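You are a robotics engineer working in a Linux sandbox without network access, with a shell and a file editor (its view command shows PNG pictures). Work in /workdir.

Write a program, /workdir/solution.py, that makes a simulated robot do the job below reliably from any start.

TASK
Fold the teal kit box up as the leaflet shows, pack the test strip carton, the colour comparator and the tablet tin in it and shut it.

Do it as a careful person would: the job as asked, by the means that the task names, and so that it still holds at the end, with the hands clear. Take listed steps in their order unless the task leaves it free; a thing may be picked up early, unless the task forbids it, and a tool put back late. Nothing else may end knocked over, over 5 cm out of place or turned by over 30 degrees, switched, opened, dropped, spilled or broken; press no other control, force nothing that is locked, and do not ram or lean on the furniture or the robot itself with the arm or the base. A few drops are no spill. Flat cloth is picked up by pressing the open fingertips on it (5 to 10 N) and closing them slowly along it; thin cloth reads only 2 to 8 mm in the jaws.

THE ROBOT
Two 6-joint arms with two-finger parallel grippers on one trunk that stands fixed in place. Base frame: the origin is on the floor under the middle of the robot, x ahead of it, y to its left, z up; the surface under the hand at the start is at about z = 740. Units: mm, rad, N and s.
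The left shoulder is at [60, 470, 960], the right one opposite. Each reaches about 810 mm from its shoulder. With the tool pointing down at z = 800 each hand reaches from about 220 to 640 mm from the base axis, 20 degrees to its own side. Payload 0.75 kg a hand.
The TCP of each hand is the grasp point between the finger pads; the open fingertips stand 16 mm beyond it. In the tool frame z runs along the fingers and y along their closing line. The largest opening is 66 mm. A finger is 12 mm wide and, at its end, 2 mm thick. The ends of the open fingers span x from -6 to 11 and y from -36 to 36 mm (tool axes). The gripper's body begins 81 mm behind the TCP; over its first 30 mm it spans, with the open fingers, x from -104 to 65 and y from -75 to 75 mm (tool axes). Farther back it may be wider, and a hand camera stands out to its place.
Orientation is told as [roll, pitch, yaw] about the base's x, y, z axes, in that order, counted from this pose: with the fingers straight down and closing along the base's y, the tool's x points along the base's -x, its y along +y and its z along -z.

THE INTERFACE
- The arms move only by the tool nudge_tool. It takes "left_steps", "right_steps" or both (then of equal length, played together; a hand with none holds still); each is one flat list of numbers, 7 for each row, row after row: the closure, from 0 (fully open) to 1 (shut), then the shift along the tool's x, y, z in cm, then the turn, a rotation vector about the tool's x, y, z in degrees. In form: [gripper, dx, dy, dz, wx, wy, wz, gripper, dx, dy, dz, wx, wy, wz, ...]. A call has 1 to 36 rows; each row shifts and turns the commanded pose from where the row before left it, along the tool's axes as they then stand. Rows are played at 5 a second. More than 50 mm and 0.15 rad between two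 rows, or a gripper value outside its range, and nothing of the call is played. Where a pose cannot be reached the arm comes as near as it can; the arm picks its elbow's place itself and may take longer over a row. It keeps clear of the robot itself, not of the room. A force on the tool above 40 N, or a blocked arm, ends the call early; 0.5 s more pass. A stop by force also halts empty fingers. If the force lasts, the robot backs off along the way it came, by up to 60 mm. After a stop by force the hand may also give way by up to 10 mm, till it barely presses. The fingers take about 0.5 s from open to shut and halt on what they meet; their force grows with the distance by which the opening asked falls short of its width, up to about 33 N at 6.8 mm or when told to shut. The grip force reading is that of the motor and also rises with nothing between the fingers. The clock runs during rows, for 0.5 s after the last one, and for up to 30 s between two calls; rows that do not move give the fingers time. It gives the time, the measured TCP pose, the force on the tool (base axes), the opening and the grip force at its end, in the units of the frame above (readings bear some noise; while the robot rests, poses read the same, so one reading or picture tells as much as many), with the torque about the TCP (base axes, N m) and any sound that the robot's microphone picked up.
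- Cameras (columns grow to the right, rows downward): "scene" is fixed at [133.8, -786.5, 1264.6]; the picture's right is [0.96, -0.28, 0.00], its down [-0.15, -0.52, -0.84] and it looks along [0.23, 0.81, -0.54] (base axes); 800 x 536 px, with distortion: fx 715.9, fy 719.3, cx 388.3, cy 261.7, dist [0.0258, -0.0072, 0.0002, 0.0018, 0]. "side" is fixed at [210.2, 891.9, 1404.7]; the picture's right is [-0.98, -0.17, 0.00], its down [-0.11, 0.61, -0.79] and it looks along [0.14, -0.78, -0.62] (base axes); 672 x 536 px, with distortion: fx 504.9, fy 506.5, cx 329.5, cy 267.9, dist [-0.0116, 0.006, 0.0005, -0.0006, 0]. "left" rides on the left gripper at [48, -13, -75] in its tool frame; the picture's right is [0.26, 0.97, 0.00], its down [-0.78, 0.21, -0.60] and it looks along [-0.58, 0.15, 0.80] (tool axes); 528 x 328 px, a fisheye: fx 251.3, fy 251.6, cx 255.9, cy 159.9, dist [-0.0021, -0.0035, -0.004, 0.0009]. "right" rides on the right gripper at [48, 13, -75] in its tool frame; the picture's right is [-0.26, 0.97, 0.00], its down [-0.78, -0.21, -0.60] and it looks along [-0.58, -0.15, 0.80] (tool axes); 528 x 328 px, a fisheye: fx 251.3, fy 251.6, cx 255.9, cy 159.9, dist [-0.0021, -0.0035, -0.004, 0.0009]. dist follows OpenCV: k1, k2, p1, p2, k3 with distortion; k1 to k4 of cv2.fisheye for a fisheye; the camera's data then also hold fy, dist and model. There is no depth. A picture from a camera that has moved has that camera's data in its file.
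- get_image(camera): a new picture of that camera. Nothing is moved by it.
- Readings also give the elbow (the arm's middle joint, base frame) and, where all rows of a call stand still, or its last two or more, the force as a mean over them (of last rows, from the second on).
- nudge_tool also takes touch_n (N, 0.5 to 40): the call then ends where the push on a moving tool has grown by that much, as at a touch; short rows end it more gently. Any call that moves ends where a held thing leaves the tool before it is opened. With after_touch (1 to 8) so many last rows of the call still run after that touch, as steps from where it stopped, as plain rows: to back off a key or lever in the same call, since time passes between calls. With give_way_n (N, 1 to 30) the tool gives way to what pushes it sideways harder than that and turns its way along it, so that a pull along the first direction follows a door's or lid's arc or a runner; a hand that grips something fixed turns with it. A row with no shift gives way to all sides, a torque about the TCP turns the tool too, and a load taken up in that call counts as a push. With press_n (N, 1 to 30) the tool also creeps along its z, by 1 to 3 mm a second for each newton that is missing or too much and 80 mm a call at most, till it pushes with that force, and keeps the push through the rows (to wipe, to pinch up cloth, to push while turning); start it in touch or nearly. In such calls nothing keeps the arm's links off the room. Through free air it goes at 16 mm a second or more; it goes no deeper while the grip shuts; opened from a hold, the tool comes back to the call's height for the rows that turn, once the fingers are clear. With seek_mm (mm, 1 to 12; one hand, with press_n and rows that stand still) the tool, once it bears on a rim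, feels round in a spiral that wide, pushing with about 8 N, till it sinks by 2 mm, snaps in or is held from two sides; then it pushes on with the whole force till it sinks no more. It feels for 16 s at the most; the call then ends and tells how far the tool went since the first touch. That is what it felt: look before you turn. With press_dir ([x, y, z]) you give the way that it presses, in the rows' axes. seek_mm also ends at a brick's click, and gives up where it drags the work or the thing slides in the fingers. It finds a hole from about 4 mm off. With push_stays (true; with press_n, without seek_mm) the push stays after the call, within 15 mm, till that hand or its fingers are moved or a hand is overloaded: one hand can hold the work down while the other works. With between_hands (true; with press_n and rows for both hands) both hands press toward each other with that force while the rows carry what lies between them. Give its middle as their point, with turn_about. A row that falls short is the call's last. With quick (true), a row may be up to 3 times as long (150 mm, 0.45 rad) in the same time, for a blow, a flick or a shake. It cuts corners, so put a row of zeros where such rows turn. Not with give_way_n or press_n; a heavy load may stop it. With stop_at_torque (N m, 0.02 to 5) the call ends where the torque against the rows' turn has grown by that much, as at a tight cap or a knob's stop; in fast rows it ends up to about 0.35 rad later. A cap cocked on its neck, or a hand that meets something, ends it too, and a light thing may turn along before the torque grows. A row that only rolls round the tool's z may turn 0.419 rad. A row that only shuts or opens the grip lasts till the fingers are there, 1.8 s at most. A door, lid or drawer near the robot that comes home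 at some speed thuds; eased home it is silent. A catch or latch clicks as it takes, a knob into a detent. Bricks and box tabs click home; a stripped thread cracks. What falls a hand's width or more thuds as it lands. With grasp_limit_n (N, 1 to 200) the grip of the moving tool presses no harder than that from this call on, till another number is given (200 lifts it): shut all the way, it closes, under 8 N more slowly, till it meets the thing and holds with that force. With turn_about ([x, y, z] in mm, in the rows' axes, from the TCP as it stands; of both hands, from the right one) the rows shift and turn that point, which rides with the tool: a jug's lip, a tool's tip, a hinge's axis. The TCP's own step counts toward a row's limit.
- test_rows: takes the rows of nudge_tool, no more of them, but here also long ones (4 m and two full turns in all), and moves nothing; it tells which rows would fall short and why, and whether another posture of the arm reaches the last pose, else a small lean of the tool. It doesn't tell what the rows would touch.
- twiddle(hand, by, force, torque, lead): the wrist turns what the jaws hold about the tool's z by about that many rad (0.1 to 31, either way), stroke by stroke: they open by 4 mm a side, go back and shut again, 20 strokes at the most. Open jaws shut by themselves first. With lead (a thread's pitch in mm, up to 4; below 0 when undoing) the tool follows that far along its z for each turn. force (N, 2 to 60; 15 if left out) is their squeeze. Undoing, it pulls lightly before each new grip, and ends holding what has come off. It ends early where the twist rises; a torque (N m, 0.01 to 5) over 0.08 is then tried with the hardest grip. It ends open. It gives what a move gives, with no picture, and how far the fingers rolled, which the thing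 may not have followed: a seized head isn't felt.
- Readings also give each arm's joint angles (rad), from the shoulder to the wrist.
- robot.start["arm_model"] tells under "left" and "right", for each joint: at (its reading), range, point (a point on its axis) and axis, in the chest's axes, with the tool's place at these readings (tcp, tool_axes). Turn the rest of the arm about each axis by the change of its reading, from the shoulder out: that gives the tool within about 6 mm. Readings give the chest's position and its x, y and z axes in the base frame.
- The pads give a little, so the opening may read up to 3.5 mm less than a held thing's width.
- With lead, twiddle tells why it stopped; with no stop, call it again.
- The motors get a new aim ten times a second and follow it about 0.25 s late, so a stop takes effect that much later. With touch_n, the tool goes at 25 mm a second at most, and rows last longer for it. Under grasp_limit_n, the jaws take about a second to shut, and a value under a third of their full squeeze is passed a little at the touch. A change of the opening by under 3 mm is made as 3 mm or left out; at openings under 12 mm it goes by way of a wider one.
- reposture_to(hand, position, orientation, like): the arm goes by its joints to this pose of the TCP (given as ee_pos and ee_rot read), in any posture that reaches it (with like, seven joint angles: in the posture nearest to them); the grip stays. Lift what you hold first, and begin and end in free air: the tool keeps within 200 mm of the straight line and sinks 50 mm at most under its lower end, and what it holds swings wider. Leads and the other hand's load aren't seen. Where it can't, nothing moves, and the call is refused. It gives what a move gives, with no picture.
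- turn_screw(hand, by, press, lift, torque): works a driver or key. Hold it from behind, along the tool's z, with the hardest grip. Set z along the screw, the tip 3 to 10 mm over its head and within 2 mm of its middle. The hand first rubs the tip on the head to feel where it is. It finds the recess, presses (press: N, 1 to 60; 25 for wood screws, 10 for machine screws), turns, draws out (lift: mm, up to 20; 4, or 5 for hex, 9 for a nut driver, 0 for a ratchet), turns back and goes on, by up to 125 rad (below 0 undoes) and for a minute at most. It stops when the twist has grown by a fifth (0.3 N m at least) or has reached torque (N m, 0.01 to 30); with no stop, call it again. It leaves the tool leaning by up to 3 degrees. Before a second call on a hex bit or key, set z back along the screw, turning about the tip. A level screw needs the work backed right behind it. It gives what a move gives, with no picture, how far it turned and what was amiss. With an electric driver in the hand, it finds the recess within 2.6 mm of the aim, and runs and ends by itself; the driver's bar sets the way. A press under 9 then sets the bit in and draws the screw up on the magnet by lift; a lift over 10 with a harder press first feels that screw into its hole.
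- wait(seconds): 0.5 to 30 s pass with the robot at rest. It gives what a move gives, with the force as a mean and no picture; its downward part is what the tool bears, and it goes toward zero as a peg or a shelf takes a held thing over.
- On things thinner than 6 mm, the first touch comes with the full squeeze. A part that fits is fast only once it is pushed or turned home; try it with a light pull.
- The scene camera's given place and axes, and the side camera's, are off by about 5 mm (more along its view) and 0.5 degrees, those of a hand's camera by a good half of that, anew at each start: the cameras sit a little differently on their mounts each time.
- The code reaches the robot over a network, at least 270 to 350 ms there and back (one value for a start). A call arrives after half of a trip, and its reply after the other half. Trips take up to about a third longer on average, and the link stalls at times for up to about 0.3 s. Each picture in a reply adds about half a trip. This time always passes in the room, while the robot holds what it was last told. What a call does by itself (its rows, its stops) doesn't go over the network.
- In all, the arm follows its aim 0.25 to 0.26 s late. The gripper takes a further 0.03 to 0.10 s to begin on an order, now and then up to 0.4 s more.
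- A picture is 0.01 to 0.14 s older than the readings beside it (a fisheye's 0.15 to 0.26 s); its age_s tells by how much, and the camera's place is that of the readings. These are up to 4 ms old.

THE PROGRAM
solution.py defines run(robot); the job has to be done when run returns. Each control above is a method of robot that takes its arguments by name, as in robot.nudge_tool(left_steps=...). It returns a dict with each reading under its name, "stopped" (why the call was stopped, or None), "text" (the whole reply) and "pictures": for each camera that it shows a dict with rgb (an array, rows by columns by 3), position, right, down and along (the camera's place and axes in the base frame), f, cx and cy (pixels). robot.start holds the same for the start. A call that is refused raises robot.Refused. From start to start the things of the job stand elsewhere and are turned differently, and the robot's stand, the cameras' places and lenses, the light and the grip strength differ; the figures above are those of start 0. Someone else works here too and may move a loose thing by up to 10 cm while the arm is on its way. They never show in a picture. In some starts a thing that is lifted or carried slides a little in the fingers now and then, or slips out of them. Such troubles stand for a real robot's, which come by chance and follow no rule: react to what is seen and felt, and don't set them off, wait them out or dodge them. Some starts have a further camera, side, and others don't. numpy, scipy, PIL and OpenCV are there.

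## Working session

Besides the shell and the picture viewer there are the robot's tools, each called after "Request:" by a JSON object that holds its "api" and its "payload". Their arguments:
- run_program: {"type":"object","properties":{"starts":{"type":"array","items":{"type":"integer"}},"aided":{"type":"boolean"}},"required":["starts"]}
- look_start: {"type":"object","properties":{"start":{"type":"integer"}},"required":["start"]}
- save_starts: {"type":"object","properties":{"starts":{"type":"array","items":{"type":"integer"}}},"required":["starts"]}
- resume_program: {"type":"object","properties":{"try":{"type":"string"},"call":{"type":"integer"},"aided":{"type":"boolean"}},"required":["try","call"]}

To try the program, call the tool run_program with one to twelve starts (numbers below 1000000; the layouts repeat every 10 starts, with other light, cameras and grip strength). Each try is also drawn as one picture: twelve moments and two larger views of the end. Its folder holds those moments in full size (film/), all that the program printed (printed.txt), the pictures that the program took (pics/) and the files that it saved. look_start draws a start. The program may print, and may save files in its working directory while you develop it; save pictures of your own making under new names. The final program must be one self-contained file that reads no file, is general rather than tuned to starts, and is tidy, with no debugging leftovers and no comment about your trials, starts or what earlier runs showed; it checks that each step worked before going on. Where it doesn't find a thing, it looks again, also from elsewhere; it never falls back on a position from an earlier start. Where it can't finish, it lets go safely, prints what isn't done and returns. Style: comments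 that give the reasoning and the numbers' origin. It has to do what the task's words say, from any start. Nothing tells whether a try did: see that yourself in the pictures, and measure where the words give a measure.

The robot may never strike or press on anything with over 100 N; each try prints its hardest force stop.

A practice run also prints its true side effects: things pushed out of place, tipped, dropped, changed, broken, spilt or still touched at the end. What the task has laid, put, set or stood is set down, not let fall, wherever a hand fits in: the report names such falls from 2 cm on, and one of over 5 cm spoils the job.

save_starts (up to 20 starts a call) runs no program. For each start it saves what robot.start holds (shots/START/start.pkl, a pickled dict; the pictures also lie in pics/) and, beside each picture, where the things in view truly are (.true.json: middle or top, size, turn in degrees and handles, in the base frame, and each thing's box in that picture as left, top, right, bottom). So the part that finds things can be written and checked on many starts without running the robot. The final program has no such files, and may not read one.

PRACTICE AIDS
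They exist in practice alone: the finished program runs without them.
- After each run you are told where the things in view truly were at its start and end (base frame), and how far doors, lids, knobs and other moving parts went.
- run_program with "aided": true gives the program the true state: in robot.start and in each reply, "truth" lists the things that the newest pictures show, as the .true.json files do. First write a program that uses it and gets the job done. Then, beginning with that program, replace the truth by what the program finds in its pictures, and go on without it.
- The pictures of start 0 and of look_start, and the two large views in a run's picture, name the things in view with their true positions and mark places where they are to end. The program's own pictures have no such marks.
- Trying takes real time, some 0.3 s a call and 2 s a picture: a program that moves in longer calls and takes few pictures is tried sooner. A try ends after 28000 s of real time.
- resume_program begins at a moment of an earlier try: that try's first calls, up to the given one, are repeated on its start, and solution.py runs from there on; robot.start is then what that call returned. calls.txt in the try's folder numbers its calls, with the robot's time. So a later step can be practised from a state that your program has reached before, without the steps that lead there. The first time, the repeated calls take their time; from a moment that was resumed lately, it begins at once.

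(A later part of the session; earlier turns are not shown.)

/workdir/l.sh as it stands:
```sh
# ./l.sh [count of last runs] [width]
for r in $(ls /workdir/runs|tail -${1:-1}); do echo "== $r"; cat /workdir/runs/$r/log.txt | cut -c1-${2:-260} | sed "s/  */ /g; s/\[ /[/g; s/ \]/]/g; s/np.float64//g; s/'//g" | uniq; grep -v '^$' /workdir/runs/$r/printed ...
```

```bash
cd /workdir; ./l.sh 4
```

```text
== 039_start1
29 MARK cal t=68
box [407.2 -66.3] 30.44 true [410.0, -64.0, 741.0] 30.0 edge 248.0
left [-1.2 -0.2 0.1 3.1 1.4 1.7] [0.7 -0.5 1.2] [0.1 0.1 -0.]
right [0.4 -0. 0.2 -2.2 0.6 -1.6] [-3.2 0.9 -0.4] [0.4 0. -0.]
agree [(0.91), (0.91), (0.98), (0.93), (0.93), (0.8), (0.96), (0.92), (0.75), (0.88), (0.77), (0.91), (0.99), (0.97), np
test strip carton [(s2, -1,-10,3, 0.9), (l7, 0,-8,7, 0.9), (l9, -4,8,1, 0.5), (r10, -128,702,-32, 0.7), (l11, 0,-4,1, 0.8), (l13, -1,-8,6, 0.9), (s17, -2,-4,4, 0.9)]
tablet tin [(s2, -1,-4,0, 0.6), (r8, -1,-2,0, 0.6), (s17, -1,-4,0, 0.6)]
colour comparator [(s2, -3,-2,0, 0.9), (l3, -3,-1,0, 0.9), (l5, -4,-1,2, 0.5), (l7, -2,-2,0, 0.9), (r10, -188,-158,28, 0.5), (l13, -3,-2,0, 0.9), (r14, -2,0,-1, 0.7), (s17, -3,-2,0, 0.9)]
cpu 4 calls 29
== 039_start2
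28 MARK cal t=65
box [345.2 -5.9] 4.6 true [346.0, -6.0, 741.0] 5.0 edge 200.0
left [-0.1 -0.2 0.1 -0.1 0.1 3.2] [-0.9 0.9 -1.1] [-0.3 -0.1 -0.1]
right [-0.4 0.1 -0.7 1. 2.2 0.2] [4.1 -1. -4.2] [-0.1 -0.2 0.]
agree [(0.91), (0.75), (0.98), (0.95), (0.94), (0.82), (0.98), (0.94), (0.87), (0.75), (0.93), (0.84), (0.97), (0.93), n
test strip carton [(s2, -3,-4,-2, 0.8), (l3, -2,-7,4, 0.8), (r6, -4,0,1, 0.8), (l7, -2,-2,16, 0.8), (l9, -4,2,45, 0.6), (l11, -6,-3,-13, 0.7), (l13, 0,-7,-2, 0.8), (s17, -4,-5,-1, 0.9)]
tablet tin [(s2, -1,-2,0, 0.5), (r4, -2,-1,0, 0.9), (r14, -4,-2,0, 0.9), (s17, -2,-2,0, 0.5)]
colour comparator [(s2, 0,0,0, 1.0), (l3, -112,-578,-11, 0.5), (l9, -91,-528,-10, 0.5), (r10, -203,-396,68, 0.6), (l11, -77,-565,-25, 0.5), (l13, -76,-578,-24, 0.5), (s17, 0,0,0, 1.0)]
cpu 5 calls 28
== 039_start5
28 MARK cal t=65
box [431.4 -0.6] 21.92 true [428.0, 2.0, 741.0] 22.0 edge 254.0
left [-0.4 -0.1 0.1 1.6 -1.1 -1.3] [2.4 3.3 -2.7] [-0.3 -0.3 -0.]
right [-1.4 -0.3 0.3 2.4 0.1 -2.1] [1.5 -1.5 -5.8] [-0.2 -0.3 -0.]
agree [(0.88), (0.9), (0.98), (0.91), (0.95), (0.95), (0.85), (0.76), (0.92), (0.84), (0.9), (0.82), (0.93), (0.93), np.
test strip carton [(l0, 26,-44,-59, 0.5), (s2, 1,-5,-11, 0.8), (r4, -24,-14,-77, 0.5), (l7, 0,-4,-17, 0.7), (r10, -188,700,39, 0.7), (l11, 0,-16,25, 0.6), (l13, 4,-10,-20, 0.7), (s17, 2,-5,-8, 0.8)]
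tablet tin [(r1, -2,-2,0, 0.9), (s17, 2,-4,0, 0.5)]
colour comparator [(s2, 5,-2,0, 0.9), (r10, -131,-238,-76, 0.5), (s17, 5,-2,0, 0.9)]
cpu 5 calls 28
== 039_start9
28 MARK cal t=66
box [436.7 -38.6] -7.94 true [438.0, -37.0, 741.0] -7.0 edge 250.0
left [0.2 0.2 -0.1 -0. -0.6 1.8] [0.9 2.9 -3.] [-0.3 -0. -0.1]
right [-1.7 -0.7 0.9 3.7 1.3 -3.6] [-0.2 -4. -3.8] [-0.3 -0.4 -0.]
agree [(0.96), (0.98), (0.97), (0.9), (0.87), (0.91), (0.9), (0.91), (0.92), (0.9), (0.94), (0.96), (0.92), (0.94), np.f
test strip carton [(l0, -11,-8,13, 0.8), (s2, -3,-8,9, 0.9), (l7, -3,0,-24, 0.9), (r8, 8,-4,33, 0.7), (r10, -265,585,-7, 0.8), (l11, -4,-8,8, 0.9), (l13, -3,-3,11, 0.9), (l15, 1,-1,28, 0.8), (s17, -3,-7,10, 0.9)]
tablet tin [(r10, -60,742,0, 0.5), (l13, -4,0,0, 0.5)]
colour comparator [(s2, 1,0,1, 0.9), (s17, 1,0,1, 0.9)]
cpu 5 calls 28
```

```bash
cd /workdir; ls; ls src dev; wc -l src/*.py dev/*.py; cat build.sh l.sh; cat solution.py
```

```text
build.sh
cal.py
cal2.py
design.py
dev
dry.py
l.sh
log.txt
pics
runs
sh.py
shots
solution.py
src
start0
util.py
v
dev:
__pycache__
act.py
bot0.py
bot1.py
kin.py
kit.py
mot.py
shim.py
vis.py

src:
p1_arms.py
p2_sight.py
p3_things.py
p4_job.py
   278 src/p1_arms.py
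   324 src/p2_sight.py
   136 src/p3_things.py
    82 src/p4_job.py
   156 dev/act.py
    66 dev/bot0.py
    61 dev/bot1.py
    40 dev/kin.py
   820 dev/kit.py
   144 dev/mot.py
    93 dev/shim.py
   134 dev/vis.py
  2334 total
cd /workdir; cat src/p*.py > dev/kit.py
# ./l.sh [count of last runs] [width]
for r in $(ls /workdir/runs|tail -${1:-1}); do echo "== $r"; cat /workdir/runs/$r/log.txt | cut -c1-${2:-260} | sed "s/  */ /g; s/\[ /[/g; s/ \]/]/g; s/np.float64//g; s/'//g" | uniq; grep -v '^$' /workdir/runs/$r/printed.txt | tail -4; done
import sys; sys.path.insert(0,'/workdir/dev')
from shim import *
class Dev(Shim,Lookout): pass
def run(robot):
    s=Dev(robot).setup()
    try:
        views=s.calibrate(); s.mark('cal')
        log('box',s.box.pose[:2],np.degrees(s.box.pose[2]).round(2),'true',s.T['teal kit box']['centre'],s.T['teal kit box']['yaw'],'edge',s.table_edge)
        for h in SIDE: c=s.calibration[UNKNOWNS[h]]; log(h,np.degrees(c[:6]),c[6:9],np.degrees(c[9:]))
        log('agree',[round(agreement([v],s.box),2) for v in views])
        for n in SIZE:
            log(n,[(v.camera[0]+str(i),I(np.r_[p[:2]-s.T[n]['centre'][:2],wrap(np.degrees(p[2])-s.T[n]['yaw'],180)*(n!=TIN)]),round(float(likeness(n,v,p,TABLE)),1)) for i,v in enumerate(views) for p in [find_item(n,v,(230,680,-580,620))] if p is not None])
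    finally: s.save()
```

```bash
cd /workdir; cat src/p1_arms.py
```

```text
"""Folds the teal kit box, packs the carton, the comparator and the tin, and shuts it.

The flat blank, whose outline is known, first serves as a chart on which the arms and the cameras
are calibrated. Every fold is then made by one hand while the other holds the box, and is checked
by fitting a hinged model of the box to new pictures. A step that has not worked is made again.

Lengths are in mm and forces in N. Joint angles and the box's yaw are in rad, all other angles in
degrees.
"""
import copy
import itertools
import re

import cv2
import numpy as np
from scipy.spatial.transform import Rotation

TABLE = 740.
X, Y, Z = np.eye(3)
SIDE = {'left': 1, 'right': -1}


class Setback(Exception):
    """A step has gone wrong in a way that a fresh look and another try may mend."""


class Unfinished(Exception):
    """The job cannot be brought to its end."""


def sin(degrees):
    return np.sin(np.radians(degrees))


def cos(degrees):
    return np.cos(np.radians(degrees))


def unit(v):
    return np.asarray(v, float) / np.linalg.norm(v)


def turn(rotation_vector):
    return cv2.Rodrigues(np.asarray(rotation_vector, float))[0]


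def turn_vector(matrix):
    return Rotation.from_matrix(matrix).as_rotvec()


def wrap(angle, period=2 * np.pi):
    return (angle + period / 2) % period - period / 2


def tool_axes(along, closing):
    """The tool's axes as columns, from the way the fingers point and, roughly, close."""
    z = unit(along)
    y = unit(closing - z * np.dot(closing, z))
    return np.stack([np.cross(y, z), y, z], 1)


# ---------------------------------------------------------------------------------- the arms

# The links as robot.start['arm_model'] gives them. The upper arm is cranked by 60 mm in 300.
UPPER_ARM, CRANK, FOREARM, HAND = np.hypot(60, 300), np.arctan2(60, 300), 300., 200.
LOWEST = np.array([-3.054, -1.815, .035, -3.054, -1.833, -3.054])
HIGHEST = np.array([3.054, 1.222, 3.107, 3.054, 2.199, 3.054])
FINGERTIP, OPEN = 16., 66.
DOWN = tool_axes(-Z, Y)
# Each joint's stiffness (N m/rad), and how far friction leaves it behind its command (rad).
# Both follow from the gap between command and reading, with and without a load.
STIFFNESS = np.array([85., 260, 225, 36, 56, 20])
STICTION = np.array([3, 11, 10, 4, 3, 4]) * 1e-3


def shoulder(hand):
    return np.array([60., 470 * SIDE[hand], 960])


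def forward(hand, q):
    """The TCP and the tool's axes at the joint angles q."""
    side = SIDE[hand]
    azimuth = turn(-side * q[0] * Z)
    forearm = azimuth @ turn((q[1] + q[2]) * Y)
    wrist = shoulder(hand) + azimuth @ turn((q[1] + CRANK) * Y) @ Z * UPPER_ARM + forearm @ Z * FOREARM
    axes = forearm @ turn(-side * q[3] * Z) @ turn(q[4] * Y) @ turn(-side * q[5] * Z)
    return wrist + axes[:, 2] * HAND, axes


def inverse(hand, tcp, axes):
    """The joint angles for a pose, with the elbow up and the wrist bent as it is at the start."""
    side = SIDE[hand]
    w = tcp - axes[:, 2] * HAND - shoulder(hand)
    azimuth, slope = np.arctan2(w[1], w[0]), np.arctan2(np.hypot(w[0], w[1]), w[2])
    d = min(np.linalg.norm(w), UPPER_ARM + FOREARM - 1)
    upper = slope - np.arccos((UPPER_ARM ** 2 + d * d - FOREARM ** 2) / (2 * UPPER_ARM * d))
    fore = slope + np.arccos((FOREARM ** 2 + d * d - UPPER_ARM ** 2) / (2 * FOREARM * d))
    m = (turn(azimuth * Z) @ turn(fore * Y)).T @ axes
    return np.array([-side * azimuth, upper - CRANK, fore - upper + CRANK, -side * np.arctan2(m[1, 2], m[0, 2]),
                     np.arccos(np.clip(m[2, 2], -1, 1)), -side * np.arctan2(m[2, 1], -m[2, 0])])


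def fingertips(hand, q):
    """The point midway between the fingertips, and the tool's axes."""
    tcp, axes = forward(hand, q)
    return tcp + axes[:, 2] * FINGERTIP, axes


def within_reach(hand, tip, axes):
    """The arm is straight at 606 mm from shoulder to wrist; near that it cannot follow a path."""
    return np.linalg.norm(tip - axes[:, 2] * (HAND + FINGERTIP) - shoulder(hand)) < 585


def upright(hand, tip):
    """The least lean of a downward tool, as a rotation, that brings a point within reach."""
    across = unit(np.cross(tip - shoulder(hand), Z))
    for degrees in range(60):
        lean = turn(across * np.radians(degrees))
        if within_reach(hand, tip, lean @ DOWN):
            return lean
    raise Unfinished('a thing lies out of reach')


class Aim:
    """A pose and an opening for one hand, and the force that it is to exert there.

    The point is midway between the fingertips or, with finger = 1 or -1, the tip on that side of
    the tool's y. The hand goes there in a straight line, or joint by joint with swing.
    """

    def __init__(self, point, axes, width, force=0 * Z, finger=0, swing=False, step=None):
        self.tip = point - axes[:, 1] * finger * width / 2
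        self.axes, self.width, self.force, self.swing, self.step = axes, width, force, swing, step

    def but(self, shift=0 * Z, back=0, **changes):
        """The same aim, shifted, drawn back along the fingers or otherwise changed."""
        other = copy.copy(self)
        other.tip = self.tip + shift - self.axes[:, 2] * back
        vars(other).update(changes)
        return other


class Arm:
    """Turns true joint angles and a wanted force into the command that a soft arm needs."""

    def __init__(self, hand, reading):
        self.hand = hand
        self.offsets = np.zeros(6)      # true joint angles less read ones
        self.restart(reading)

    def read_pose(self, reading):
        axes = Rotation.from_euler('xyz', reading[self.hand + '_ee_rot']).as_matrix() @ DOWN
        return np.array(reading[self.hand + '_ee_pos'], float), axes

    def read_joints(self, reading):
        return inverse(self.hand, *self.read_pose(reading))

    def restart(self, reading):
        """At the start and after any stop, the robot counts rows from where the hand is."""
        self.commanded = self.read_pose(reading)
        self.q = self.read_joints(reading) + self.offsets
        self.heading, self.bias, self.force = np.zeros(6), np.zeros(6), np.zeros(3)
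        self.width = self.ordered_width = reading[self.hand + '_grip_width']

    def command(self):
        """The read joint angles to ask for: ahead by the friction, and beyond by the load's give."""
        torque = np.zeros(6)
        if self.force.any():
            tip = fingertips(self.hand, self.q)[0]
            levers = [(fingertips(self.hand, self.q + 1e-3 * e)[0] - tip) for e in np.eye(6)]
            torque = np.array(levers) @ self.force
        return self.q - self.offsets + STICTION * self.heading + torque / STIFFNESS + self.bias

    def trim(self, reading):
        """Takes what the arm falls short of its aim into a bias, so that the next move makes up for it."""
        before = self.command()
        self.q = self.read_joints(reading) + self.offsets
        self.bias = self.bias + before - self.command()

    def rows_needed(self, aim, step):
        tip, axes = fingertips(self.hand, self.q)
        step = aim.step or step
        goal = inverse(self.hand, aim.tip - aim.axes[:, 2] * FINGERTIP, aim.axes)
        return max(np.linalg.norm(aim.tip - tip) / step,
                   np.linalg.norm(turn_vector(axes.T @ aim.axes)) / min(.12, step / 120),
                   np.linalg.norm(aim.force - self.force) / 3,
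                   np.abs(goal - self.q).max() / .07 if aim.swing else 0)

    def plan(self, aim, count):
        """That many rows of nudge_tool, which lead to the aim."""
        q0, force0, width0 = self.q, self.force, self.width
        tip0, axes0 = fingertips(self.hand, q0)
        rows = []
        for u in np.arange(1, count + 1) / count:
            if aim.swing:
                q = q0 + u * (inverse(self.hand, aim.tip - aim.axes[:, 2] * FINGERTIP, aim.axes) - q0)
            else:
                axes = axes0 @ turn(u * turn_vector(axes0.T @ aim.axes))
                q = inverse(self.hand, tip0 + u * (aim.tip - tip0) - axes[:, 2] * FINGERTIP, axes)
            self.heading = np.clip(self.heading + (q - self.q) / .002, -1, 1)
            self.q = q
            self.force = force0 + u * (aim.force - force0)
            self.width = width0 + u * (aim.width - width0)
            # The gripper garbles changes of under 3 mm, so it gets none of under 4 on the way.
            if u == 1 or min(abs(self.width - self.ordered_width), abs(aim.width - self.width)) >= 4:
                self.ordered_width = self.width
            (tcp0, was), (tcp, now) = self.commanded, forward(self.hand, self.command())
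            shift, twist = was.T @ (tcp - tcp0), turn_vector(was.T @ now)
            # What would pass a row's limits, 50 mm and 0.15 rad, is left to the next row.
            share = 1 / max(1, np.linalg.norm(shift) / 49, np.linalg.norm(twist) / .147)
            self.commanded = tcp0 + was @ shift * share, was @ turn(twist * share)
            closure = np.clip(1 - self.ordered_width / OPEN, 0, 1)
            rows.append(np.r_[closure, shift * share / 10, np.degrees(twist * share)].tolist())
        return rows


class Rig:
    """The robot's two arms, moved together."""

    def __init__(self, robot):
        self.robot, self.reading = robot, robot.start
        self.arms = {hand: Arm(hand, robot.start) for hand in SIDE}
        self.holding = {}       # the aim of a hand that holds the box down
        self.carrying = None    # the hand that has an item in it
        self.clicks = 0

    def call(self, control, **arguments):
        reply = getattr(self.robot, control)(**arguments)
        if 'left_ee_pos' in reply:
            self.reading = reply
        self.clicks += str(reply.get('heard', '')).count('click')
        return reply

    def wait(self, seconds):
        self.call('wait', seconds=seconds)

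    def width(self, hand):
        return self.reading[hand + '_grip_width']

    def here(self, hand):
        """The hand's present aim, without a force."""
        arm = self.arms[hand]
        return Aim(*fingertips(hand, arm.q), arm.width)

    def trim(self, *hands):
        for hand in hands:
            self.arms[hand].trim(self.reading)

    def move(self, paths, step=30, trim=False, **options):
        """Leads each hand in paths through its aims, in step with the other, by step mm a row."""
        paths = {hand: path if isinstance(path, list) else [path] for hand, path in paths.items()}
        rows, legs = {hand: [] for hand in paths}, []
        for leg in range(max(map(len, paths.values()))):
            aims = {hand: path[min(leg, len(path) - 1)] for hand, path in paths.items()}
            count = int(np.ceil(max(1, *(self.arms[h].rows_needed(aim, step) for h, aim in aims.items())) - 1e-6))
            legs += [leg] * count
            for hand, aim in aims.items():
                rows[hand] += self.arms[hand].plan(aim, count)
        for first in range(0, len(legs), 36):
            steps = {hand + '_steps': sum(rows[hand][first:first + 36], []) for hand in paths}
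            reply = self.call('nudge_tool', **steps, **options)
            stopped = reply['stopped']
            if not stopped and not any('out of reach' in key for key in reply):
                continue
            for hand, arm in self.arms.items():
                if stopped or hand in paths:
                    arm.restart(reply)
            # Card that slides between the fingers counts as a held thing lost, and does no harm.
            row = re.search(r'row (\d+)', stopped or '')
            if not row or 'left the tool' not in stopped or self.carrying:
                raise Setback(stopped or 'a pose was out of reach')
            if self.holding and not self.holding.keys() & paths.keys():
                self.move(self.holding)
            leg = legs[min(first + int(row[1]), len(legs)) - 1]
            rest = {hand: path[min(leg, len(path) - 1):] for hand, path in paths.items()}
            return self.move(rest, step, trim, **options)
        if trim:
            self.trim(*(hand for hand in paths if hand not in self.holding))
```

```bash
cd /workdir; cat src/p2_sight.py
```

```text
# ------------------------------------------------------------------------------- the cameras

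# What is calibrated: for each arm its six joint offsets and the shift and turn of its camera on
# the mount, then the shift and turn of the scene camera. The spreads are those that the robot's
# description gives: hands off by 2 to 6 degrees, cameras by 5 mm and 0.5 degrees or half of that.
UNKNOWNS = {'left': np.arange(12), 'right': np.arange(12, 24), 'scene': np.arange(24, 30)}
SPREAD = np.array(([.015] * 3 + [.04] * 3 + [3] * 3 + [.005] * 3) * 2 + [6] * 3 + [.01] * 3)


def camera_pose(picture):
    axes = np.stack([picture['right'], picture['down'], picture['along']], 1)
    return np.array(picture['position'], float), Rotation.from_matrix(axes).as_matrix()


def camera_mount(arm, start):
    """A hand camera's place and axes in its tool's frame."""
    (tcp, tool), (eye, axes) = arm.read_pose(start), camera_pose(start['pictures'][arm.hand])
    return tool.T @ (eye - tcp), tool.T @ axes


class View:
    """One picture, and the place of its camera under a calibration."""

    def __init__(self, camera, picture, mounts, calibration):
        self.camera, self.picture = camera, picture
        self.mount = camera_pose(picture)
        if camera in SIDE:
            (eye, axes), self.mount = self.mount, mounts[camera]
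            tool = axes @ self.mount[1].T
            self.q = inverse(camera, eye - tool @ self.mount[0], tool)
        self.place(calibration)
        self.rgb = cv2.GaussianBlur(picture['rgb'].astype(np.float32), (0, 0), .6)
        self.grey = self.rgb.mean(2)
        self.teal = (self.rgb[..., 1] + self.rgb[..., 2]) / 2 - self.rgb[..., 0]
        # As a share of the brightness, teal is over 0.4 in light and shade, and the table near 0.
        self.tealness = self.teal / (self.grey + 15)
        # The robot is black. Its patches hide the scene; thin dark lines are cut edges of card.
        dark = ((self.rgb.max(2) < 80) & (self.tealness < .25)).astype(np.uint8)
        self.hidden = cv2.dilate(cv2.morphologyEx(dark, cv2.MORPH_OPEN, np.ones((6, 6))), np.ones((5, 5)))

    def place(self, calibration, wobble=np.zeros(6)):
        values = calibration[UNKNOWNS[self.camera]]
        eye, axes = self.mount[0] + values[-6:-3], turn(values[-3:]) @ self.mount[1]
        if self.camera in SIDE:
            tcp, tool = forward(self.camera, self.q + values[:6])
            eye, axes = tcp + tool @ eye, tool @ axes
        self.eye, self.axes = eye + wobble[:3], turn(wobble[3:]) @ axes

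    def project(self, points):
        p, k = self.picture, self.picture['dist']
        x, y, z = np.moveaxis((points - self.eye) @ self.axes, -1, 0)
        if p['model'] == 'fisheye':
            r = np.hypot(x, y) + 1e-9
            angle = np.minimum(np.arctan2(r, z), 1.6)
            gain = angle * np.polyval([k[3], k[2], k[1], k[0], 1], angle * angle) / r
            u, v = x * gain, y * gain
        else:
            a, b = x / np.maximum(z, 1), y / np.maximum(z, 1)
            r2 = np.minimum(a * a + b * b, 2)
            gain = np.polyval([k[4], k[1], k[0], 1], r2)
            u = a * gain + 2 * k[2] * a * b + k[3] * (r2 + 2 * a * a)
            v = b * gain + 2 * k[3] * a * b + k[2] * (r2 + 2 * b * b)
        return np.stack([p['f'] * u + p['cx'], p['fy'] * v + p['cy']], -1)

    def plan(self, image, xs, ys, z, outside=0):
        """An image of this view as seen from straight above, on the level z: rows along y, columns along x."""
        x, y = np.meshgrid(xs, ys)
        return sample(image, self.project(np.stack([x, y, np.full(x.shape, z)], -1)), outside)


def sample(image, pixels, outside=0):
    return cv2.remap(image, pixels.astype(np.float32), None, cv2.INTER_LINEAR, borderValue=(outside,) * 3)


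def climb(score, start, steps, halvings):
    """The best point near start, found by trying steps along each axis and then halving them."""
    best, top = np.array(start, float), score(np.array(start, float))
    for level in range(halvings + 1):
        for _ in range(12):
            before = top
            for change in np.r_[np.diag(steps), -np.diag(steps)] / 2 ** level:
                value = score(best + change)
                if value > top:
                    best, top = best + change, value
            if top == before:
                break
    return best, top


# ----------------------------------------------------------------------------------- the box

def mirrored(outline, sx=-1, sy=1):
    return [(sx * x, sy * y) for x, y in outline]


def symmetric(half):
    return half + mirrored(half)[::-1]


# The blank as measured in rectified pictures. The origin is the middle of the base; x runs across,
# away from the robot, and y toward the lid. The card is 3 mm thick and hinges about its middle.
HALF_CARD = 1.5
BASE_X, BASE_Y, WALL = 101.5, 81.5, 53.
EAR_Y, LID_Y, FLAP_Y, WING_X, INNER_END = 78.3, 134.5, 287.7, 96.7, -192.5
_SIDE = [(BASE_X, -EAR_Y), (BASE_X + WALL, -EAR_Y), (BASE_X + WALL, EAR_Y), (BASE_X, EAR_Y)]
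_EAR = [(104, EAR_Y), (153, EAR_Y), (153, 120), (143, 137), (104, 137)]
_WING = [(WING_X, 139.5), (109, 146), (124.5, 160), (141.5, 190), (141.5, 266), (WING_X, 283.7)]
PANELS = {      # its parent, a point on its hinge, the axis about which it folds up, its outline
    'base': (None, None, None, symmetric([(BASE_X, -BASE_Y), (BASE_X, BASE_Y)])),
    'near side': ('base', (-BASE_X, 0), Y, mirrored(_SIDE)),
    'far side': ('base', (BASE_X, 0), -Y, _SIDE),
    'near front ear': ('near side', (0, -EAR_Y), -X, mirrored(_EAR, -1, -1)),
    'far front ear': ('far side', (0, -EAR_Y), -X, mirrored(_EAR, 1, -1)),
    'near back ear': ('near side', (0, EAR_Y), X, mirrored(_EAR)),
    'far back ear': ('far side', (0, EAR_Y), X, _EAR),
    'front wall': ('base', (0, -BASE_Y), -X, symmetric([(BASE_X, -BASE_Y), (BASE_X, -134.5)])),
    'wall top': ('front wall', (0, -134.5), -X, symmetric([(98, -134.5), (98, -141.4)])),
    'inner wall': ('wall top', (0, -141.4), -X, symmetric([(98, -141.4), (96, INNER_END)])),
    'back wall': ('base', (0, BASE_Y), X, symmetric([(BASE_X, BASE_Y), (BASE_X, LID_Y)])),
    'lid': ('back wall', (0, LID_Y), X, symmetric([(WING_X, LID_Y), (WING_X, FLAP_Y)])),
    'near wing': ('lid', (-WING_X, 0), Y, mirrored(_WING)),
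    'far wing': ('lid', (WING_X, 0), -Y, _WING),
    'flap': ('lid', (0, FLAP_Y), X, symmetric([(91.5, FLAP_Y), (80, 332.7)])),
}
INDEX = {name: i for i, name in enumerate(PANELS)}


def edge_tables():
    """Each panel's edges as half planes, and points every 5 mm along them.

    A point's row holds its panel, whether the card is cut there, its place, and the directions
    along the edge and out of the panel.
    """
    planes, points = np.zeros((len(PANELS), 6, 3)), []
    for name, (_, _, _, outline) in PANELS.items():
        corners = np.c_[np.array(outline, float), np.zeros(len(outline))]
        hinges = [(np.r_[p[1], 0], p[2]) for other, p in PANELS.items() if p[0] and name in (other, p[0])]
        for k, (a, b) in enumerate(zip(corners, np.roll(corners, -1, 0))):
            along, length = unit(b - a), np.linalg.norm(b - a)
            out = np.cross(along, Z)
            out *= np.sign(out @ (a - corners.mean(0)))
            planes[INDEX[name], k] = out[0], out[1], out @ a
            cut = all(np.abs(np.cross([a - p, b - p], axis)).max() > .1 for p, axis in hinges)
            for u in np.linspace(3, length - 3, int(length / 5)):
                p = a + along * u
                on_tab = p[1] < INNER_END + 1 and 35 < abs(p[0]) < 75
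                if not on_tab:
                    points.append(np.r_[INDEX[name], cut, p, along, out])
    return planes, np.array(points)


HALF_PLANES, EDGE_POINTS = edge_tables()


class Box:
    """The box's pose on the table (x, y, yaw) and the angle of each fold."""

    def __init__(self, pose, angles=()):
        self.pose = np.array(pose, float)
        self.angles = dict.fromkeys(list(PANELS)[1:], 0.) | dict(angles)
        self.origin, self.axes = np.r_[self.pose[:2], TABLE], turn(self.pose[2] * Z)
        turns, shifts = [self.axes], [self.origin + HALF_CARD * Z]
        for name, angle in self.angles.items():
            parent, point, axis, _ = PANELS[name]
            fold, point = turn(axis * np.radians(angle)), np.r_[point, 0]
            turns.append(turns[INDEX[parent]] @ fold)
            shifts.append(shifts[INDEX[parent]] + turns[INDEX[parent]] @ (point - fold @ point))
        self.turns, self.shifts = np.array(turns), np.array(shifts)

    def folded(self, angles):
        return Box(self.pose, self.angles | angles)

    def at(self, x, y, z):
        """A point in the box's frame, with z counted from the table."""
        return self.origin + self.axes @ [x, y, z]

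    def tool(self, along, closing):
        return self.axes @ tool_axes(along, closing)

    def on(self, panel, x, y, z=0):
        """Where a point of the flat blank has got to with its panel; z is -1.5 on the outer face."""
        return self.shifts[INDEX[panel]] + self.turns[INDEX[panel]] @ [x, y, z]

    def place(self, panels, points):
        return np.einsum('nij,nj->ni', self.turns[panels], points) + self.shifts[panels]

    def first_hit(self, eye, points, skip):
        """Where each ray from the eye first meets a panel other than skip, as a share of the way to its point."""
        start = np.einsum('pji,pj->pi', self.turns, eye - self.shifts)[:, None]
        way = (points - eye) @ self.turns
        share = (np.sign(start[..., 2]) * HALF_CARD - start[..., 2]) / (way[..., 2] + 1e-9)
        hit = start[..., :2] + share[..., None] * way[..., :2]
        inside = (hit @ HALF_PLANES[..., :2].transpose(0, 2, 1) <= HALF_PLANES[:, None, :, 2]).all(2)
        return np.where(inside & (share > 0) & (np.arange(len(PANELS))[:, None] != skip), share, np.inf).min(0)


def cover(view, box):
    """How well the box's shadow in the picture covers teal and spares the rest; a wide but coarse measure."""
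    if not hasattr(view, 'votes'):
        view.votes = (np.where(view.tealness > .3, 1, -1) * (view.hidden == 0))[::3, ::3]
    shadow = np.zeros(view.votes.shape, np.uint8)
    rows = EDGE_POINTS[::2]
    panels = rows[:, 0].astype(int)
    pixels = np.clip(view.project(box.place(panels, rows[:, 2:5])) / 3, -2000, 2000)
    for i in range(len(PANELS)):
        cv2.fillPoly(shadow, [(pixels[panels == i] * 8).astype(np.int32)], 1, shift=3)
    return view.votes[shadow > 0].sum()


def expected_edges(view, box, only=None):
    """The edge points at which this view should show a teal face ending.

    It ends against the table, or against the brown cut edge where that faces the camera. Gives
    the points' panels and places on them, their pixels, and the way out of the face there.
    """
    rows = EDGE_POINTS if only is None else EDGE_POINTS[np.isin(EDGE_POINTS[:, 0], only)]
    panels, cut, flat = rows[:, 0].astype(int), rows[:, 1] > 0, rows[:, 2:5].copy()
    flat[:, 2] = HALF_CARD * np.sign(np.einsum('pj,pj->p', view.eye - box.shifts, box.turns[:, :, 2]))[panels]
    points = box.place(panels, flat)
    along, out = (box.place(panels, flat + rows[:, k:k + 3]) - points for k in (5, 8))
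    distance = np.linalg.norm(points - view.eye, axis=1)[:, None]
    ray, pixel_mm = (points - view.eye) / distance, distance / view.picture['f']
    across = np.cross(along, ray)
    size = np.linalg.norm(across, axis=1)
    across /= size[:, None] + 1e-9
    facing = np.sum(across * out, 1)
    across *= np.sign(facing)[:, None] * pixel_mm
    cut_shows = cut & (-np.sum(ray * out, 1) * 2 * HALF_CARD > .9 * pixel_mm[:, 0] * size)
    pixels = view.project(points)
    keep = (size > .2) & ((np.abs(facing) > .12) | cut_shows)
    keep &= ((pixels > 3) & (pixels < np.array(view.grey.shape[::-1]) - 4)).all(1)
    keep[keep] = view.hidden[tuple(pixels[keep, ::-1].round().astype(int).T)] == 0
    keep[keep] = box.first_hit(view.eye, points[keep], panels[keep]) > .99
    behind = [box.first_hit(view.eye, (points + k * across)[keep], panels[keep]) for k in (1.5, 4)]
    keep[keep] = (np.minimum(*behind) == np.inf) | (cut_shows[keep] & (np.minimum(*behind) > 1.01))
    tangent = view.project(points + along) - pixels
    normal = tangent[:, ::-1] * [1, -1] / (np.linalg.norm(tangent, axis=1)[:, None] + 1e-9)
    normal *= np.sign(np.sum(normal * (view.project(points + across) - pixels), 1))[:, None]
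    return panels[keep], flat[keep], pixels[keep], normal[keep]


def find_edges(view, pixels, normals, reach):
    """How many pixels along each normal, within reach, a teal face ends; nan where none does."""
    if not len(pixels):
        return np.zeros(0)
    line = np.arange(-reach - 4, reach + 4.1, .5)
    grid = pixels[:, None] + normals[:, None] * line[:, None]
    teal, tealness, hidden = sample(view.teal, grid), sample(view.tealness, grid), sample(view.hidden, grid, 1)

    def at(values, offset):
        first = 8 + int(2 * offset)
        return values[:, first:first + len(line) - 16]

    fall = at(teal, -1) - at(teal, 1)
    beyond = np.min([at(tealness, k) for k in (1, 2, 3)], 0)
    strength = fall / (np.maximum(at(teal, -3), 0) + 10)
    good = (at(tealness, -3) > .3) & (beyond < .6 * at(tealness, -3)) & (strength > .2)
    good &= (at(hidden, -4) + at(hidden, 0) + at(hidden, 4)) == 0
    good[:, 1:-1] &= (fall[:, 1:-1] >= fall[:, :-2]) & (fall[:, 1:-1] > fall[:, 2:])
    good[:, [0, -1]] = False
    offsets, n = line[8:-8], np.arange(len(pixels))
    best = np.argmax(good * np.minimum(strength, .6) * np.exp(-(offsets / reach) ** 2), 1).clip(1, len(offsets) - 2)
    before, peak, after = (fall[n, best + k] for k in (-1, 0, 1))
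    between = .25 * (before - after) / np.minimum(before - 2 * peak + after, -1e-6)
    return np.where(good[n, best], offsets[best] + between, np.nan)


def evidence(views, box, reach, only=None):
    """How many of the expected edge points are found, counting the near ones most, and how many are expected."""
    found = expected = 0
    for view in views:
        _, _, pixels, normals = expected_edges(view, box, only)
        found += np.nansum(np.exp(-(find_edges(view, pixels, normals, reach) / reach) ** 2))
        expected += len(pixels)
    return found, expected


def fit_box(views, box, calibration, folds=(), learn=False, reaches=(10, 7, 4, 3, 3)):
    """Fits the pose, the named folds and, with learn, the calibration to the edges in the views.

    Each camera may also wobble by 0.7 mm and 0.1 degrees, for what the arm's model leaves out.
    All unknowns are counted in units of their spread, so that what no view shows stays as it was.
    """
    first_wobble = 33 + len(folds)
    spread = np.r_[SPREAD, 30, 30, .15, [15] * len(folds), ([.7] * 3 + [.0017] * 3) * len(views)]
    start = np.r_[calibration, box.pose, [box.angles[name] for name in folds], np.zeros(6 * len(views))]
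    prior = np.r_[np.zeros(30), start[30:]] if learn else start

    def box_of(values):
        return Box(values[30:33], box.angles | dict(zip(folds, values[33:first_wobble])))

    values, nudge = start, 1e-3
    for reach in reaches:
        now = box_of(values)
        varied = {k: box_of(values + nudge * spread * (np.arange(len(spread)) == k)) for k in range(30, first_wobble)}
        slopes, misses = [], []
        for i, view in enumerate(views):
            wobble = np.arange(6) + first_wobble + 6 * i
            view.place(values, values[wobble])
            panels, flat, pixels, normals = expected_edges(view, now)
            offsets = find_edges(view, pixels, normals, reach)
            panels, flat, pixels, normals, offsets = (a[~np.isnan(offsets)] for a in (panels, flat, pixels, normals, offsets))
            slope = np.zeros((len(pixels), len(spread)))
            for k in [*varied, *wobble, *(UNKNOWNS[view.camera] if learn else ())]:
                other = values + nudge * spread * (np.arange(len(spread)) == k)
                view.place(other, other[wobble])
                shift = view.project(varied.get(k, now).place(panels, flat)) - pixels
                slope[:, k] = np.sum(shift * normals, 1) / nudge
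            slopes.append(slope)
            misses.append(offsets)
        slope, miss, step = np.concatenate(slopes), np.concatenate(misses), np.zeros(len(spread))
        for tolerance in np.maximum(.7, reach * np.array([1, .5, .3, .2, .2])):
            # Neighbouring points share their errors, so each counts as if it were 2 pixels uncertain.
            weight = 1 / (1 + ((slope @ step - miss) / tolerance) ** 2) / 2 ** 2
            information = slope.T @ (slope * weight[:, None]) + np.eye(len(spread))
            step = np.linalg.solve(information, slope.T @ (weight * miss) - (values - prior) / spread)
        values = values + step * spread
    for i, view in enumerate(views):
        view.place(values, values[first_wobble + 6 * i:][:6])
    box = box_of(values)
    box.doubt = dict(zip(folds, (np.sqrt(np.diag(np.linalg.inv(information))) * spread)[33:]))
    return box, values[:30]
```

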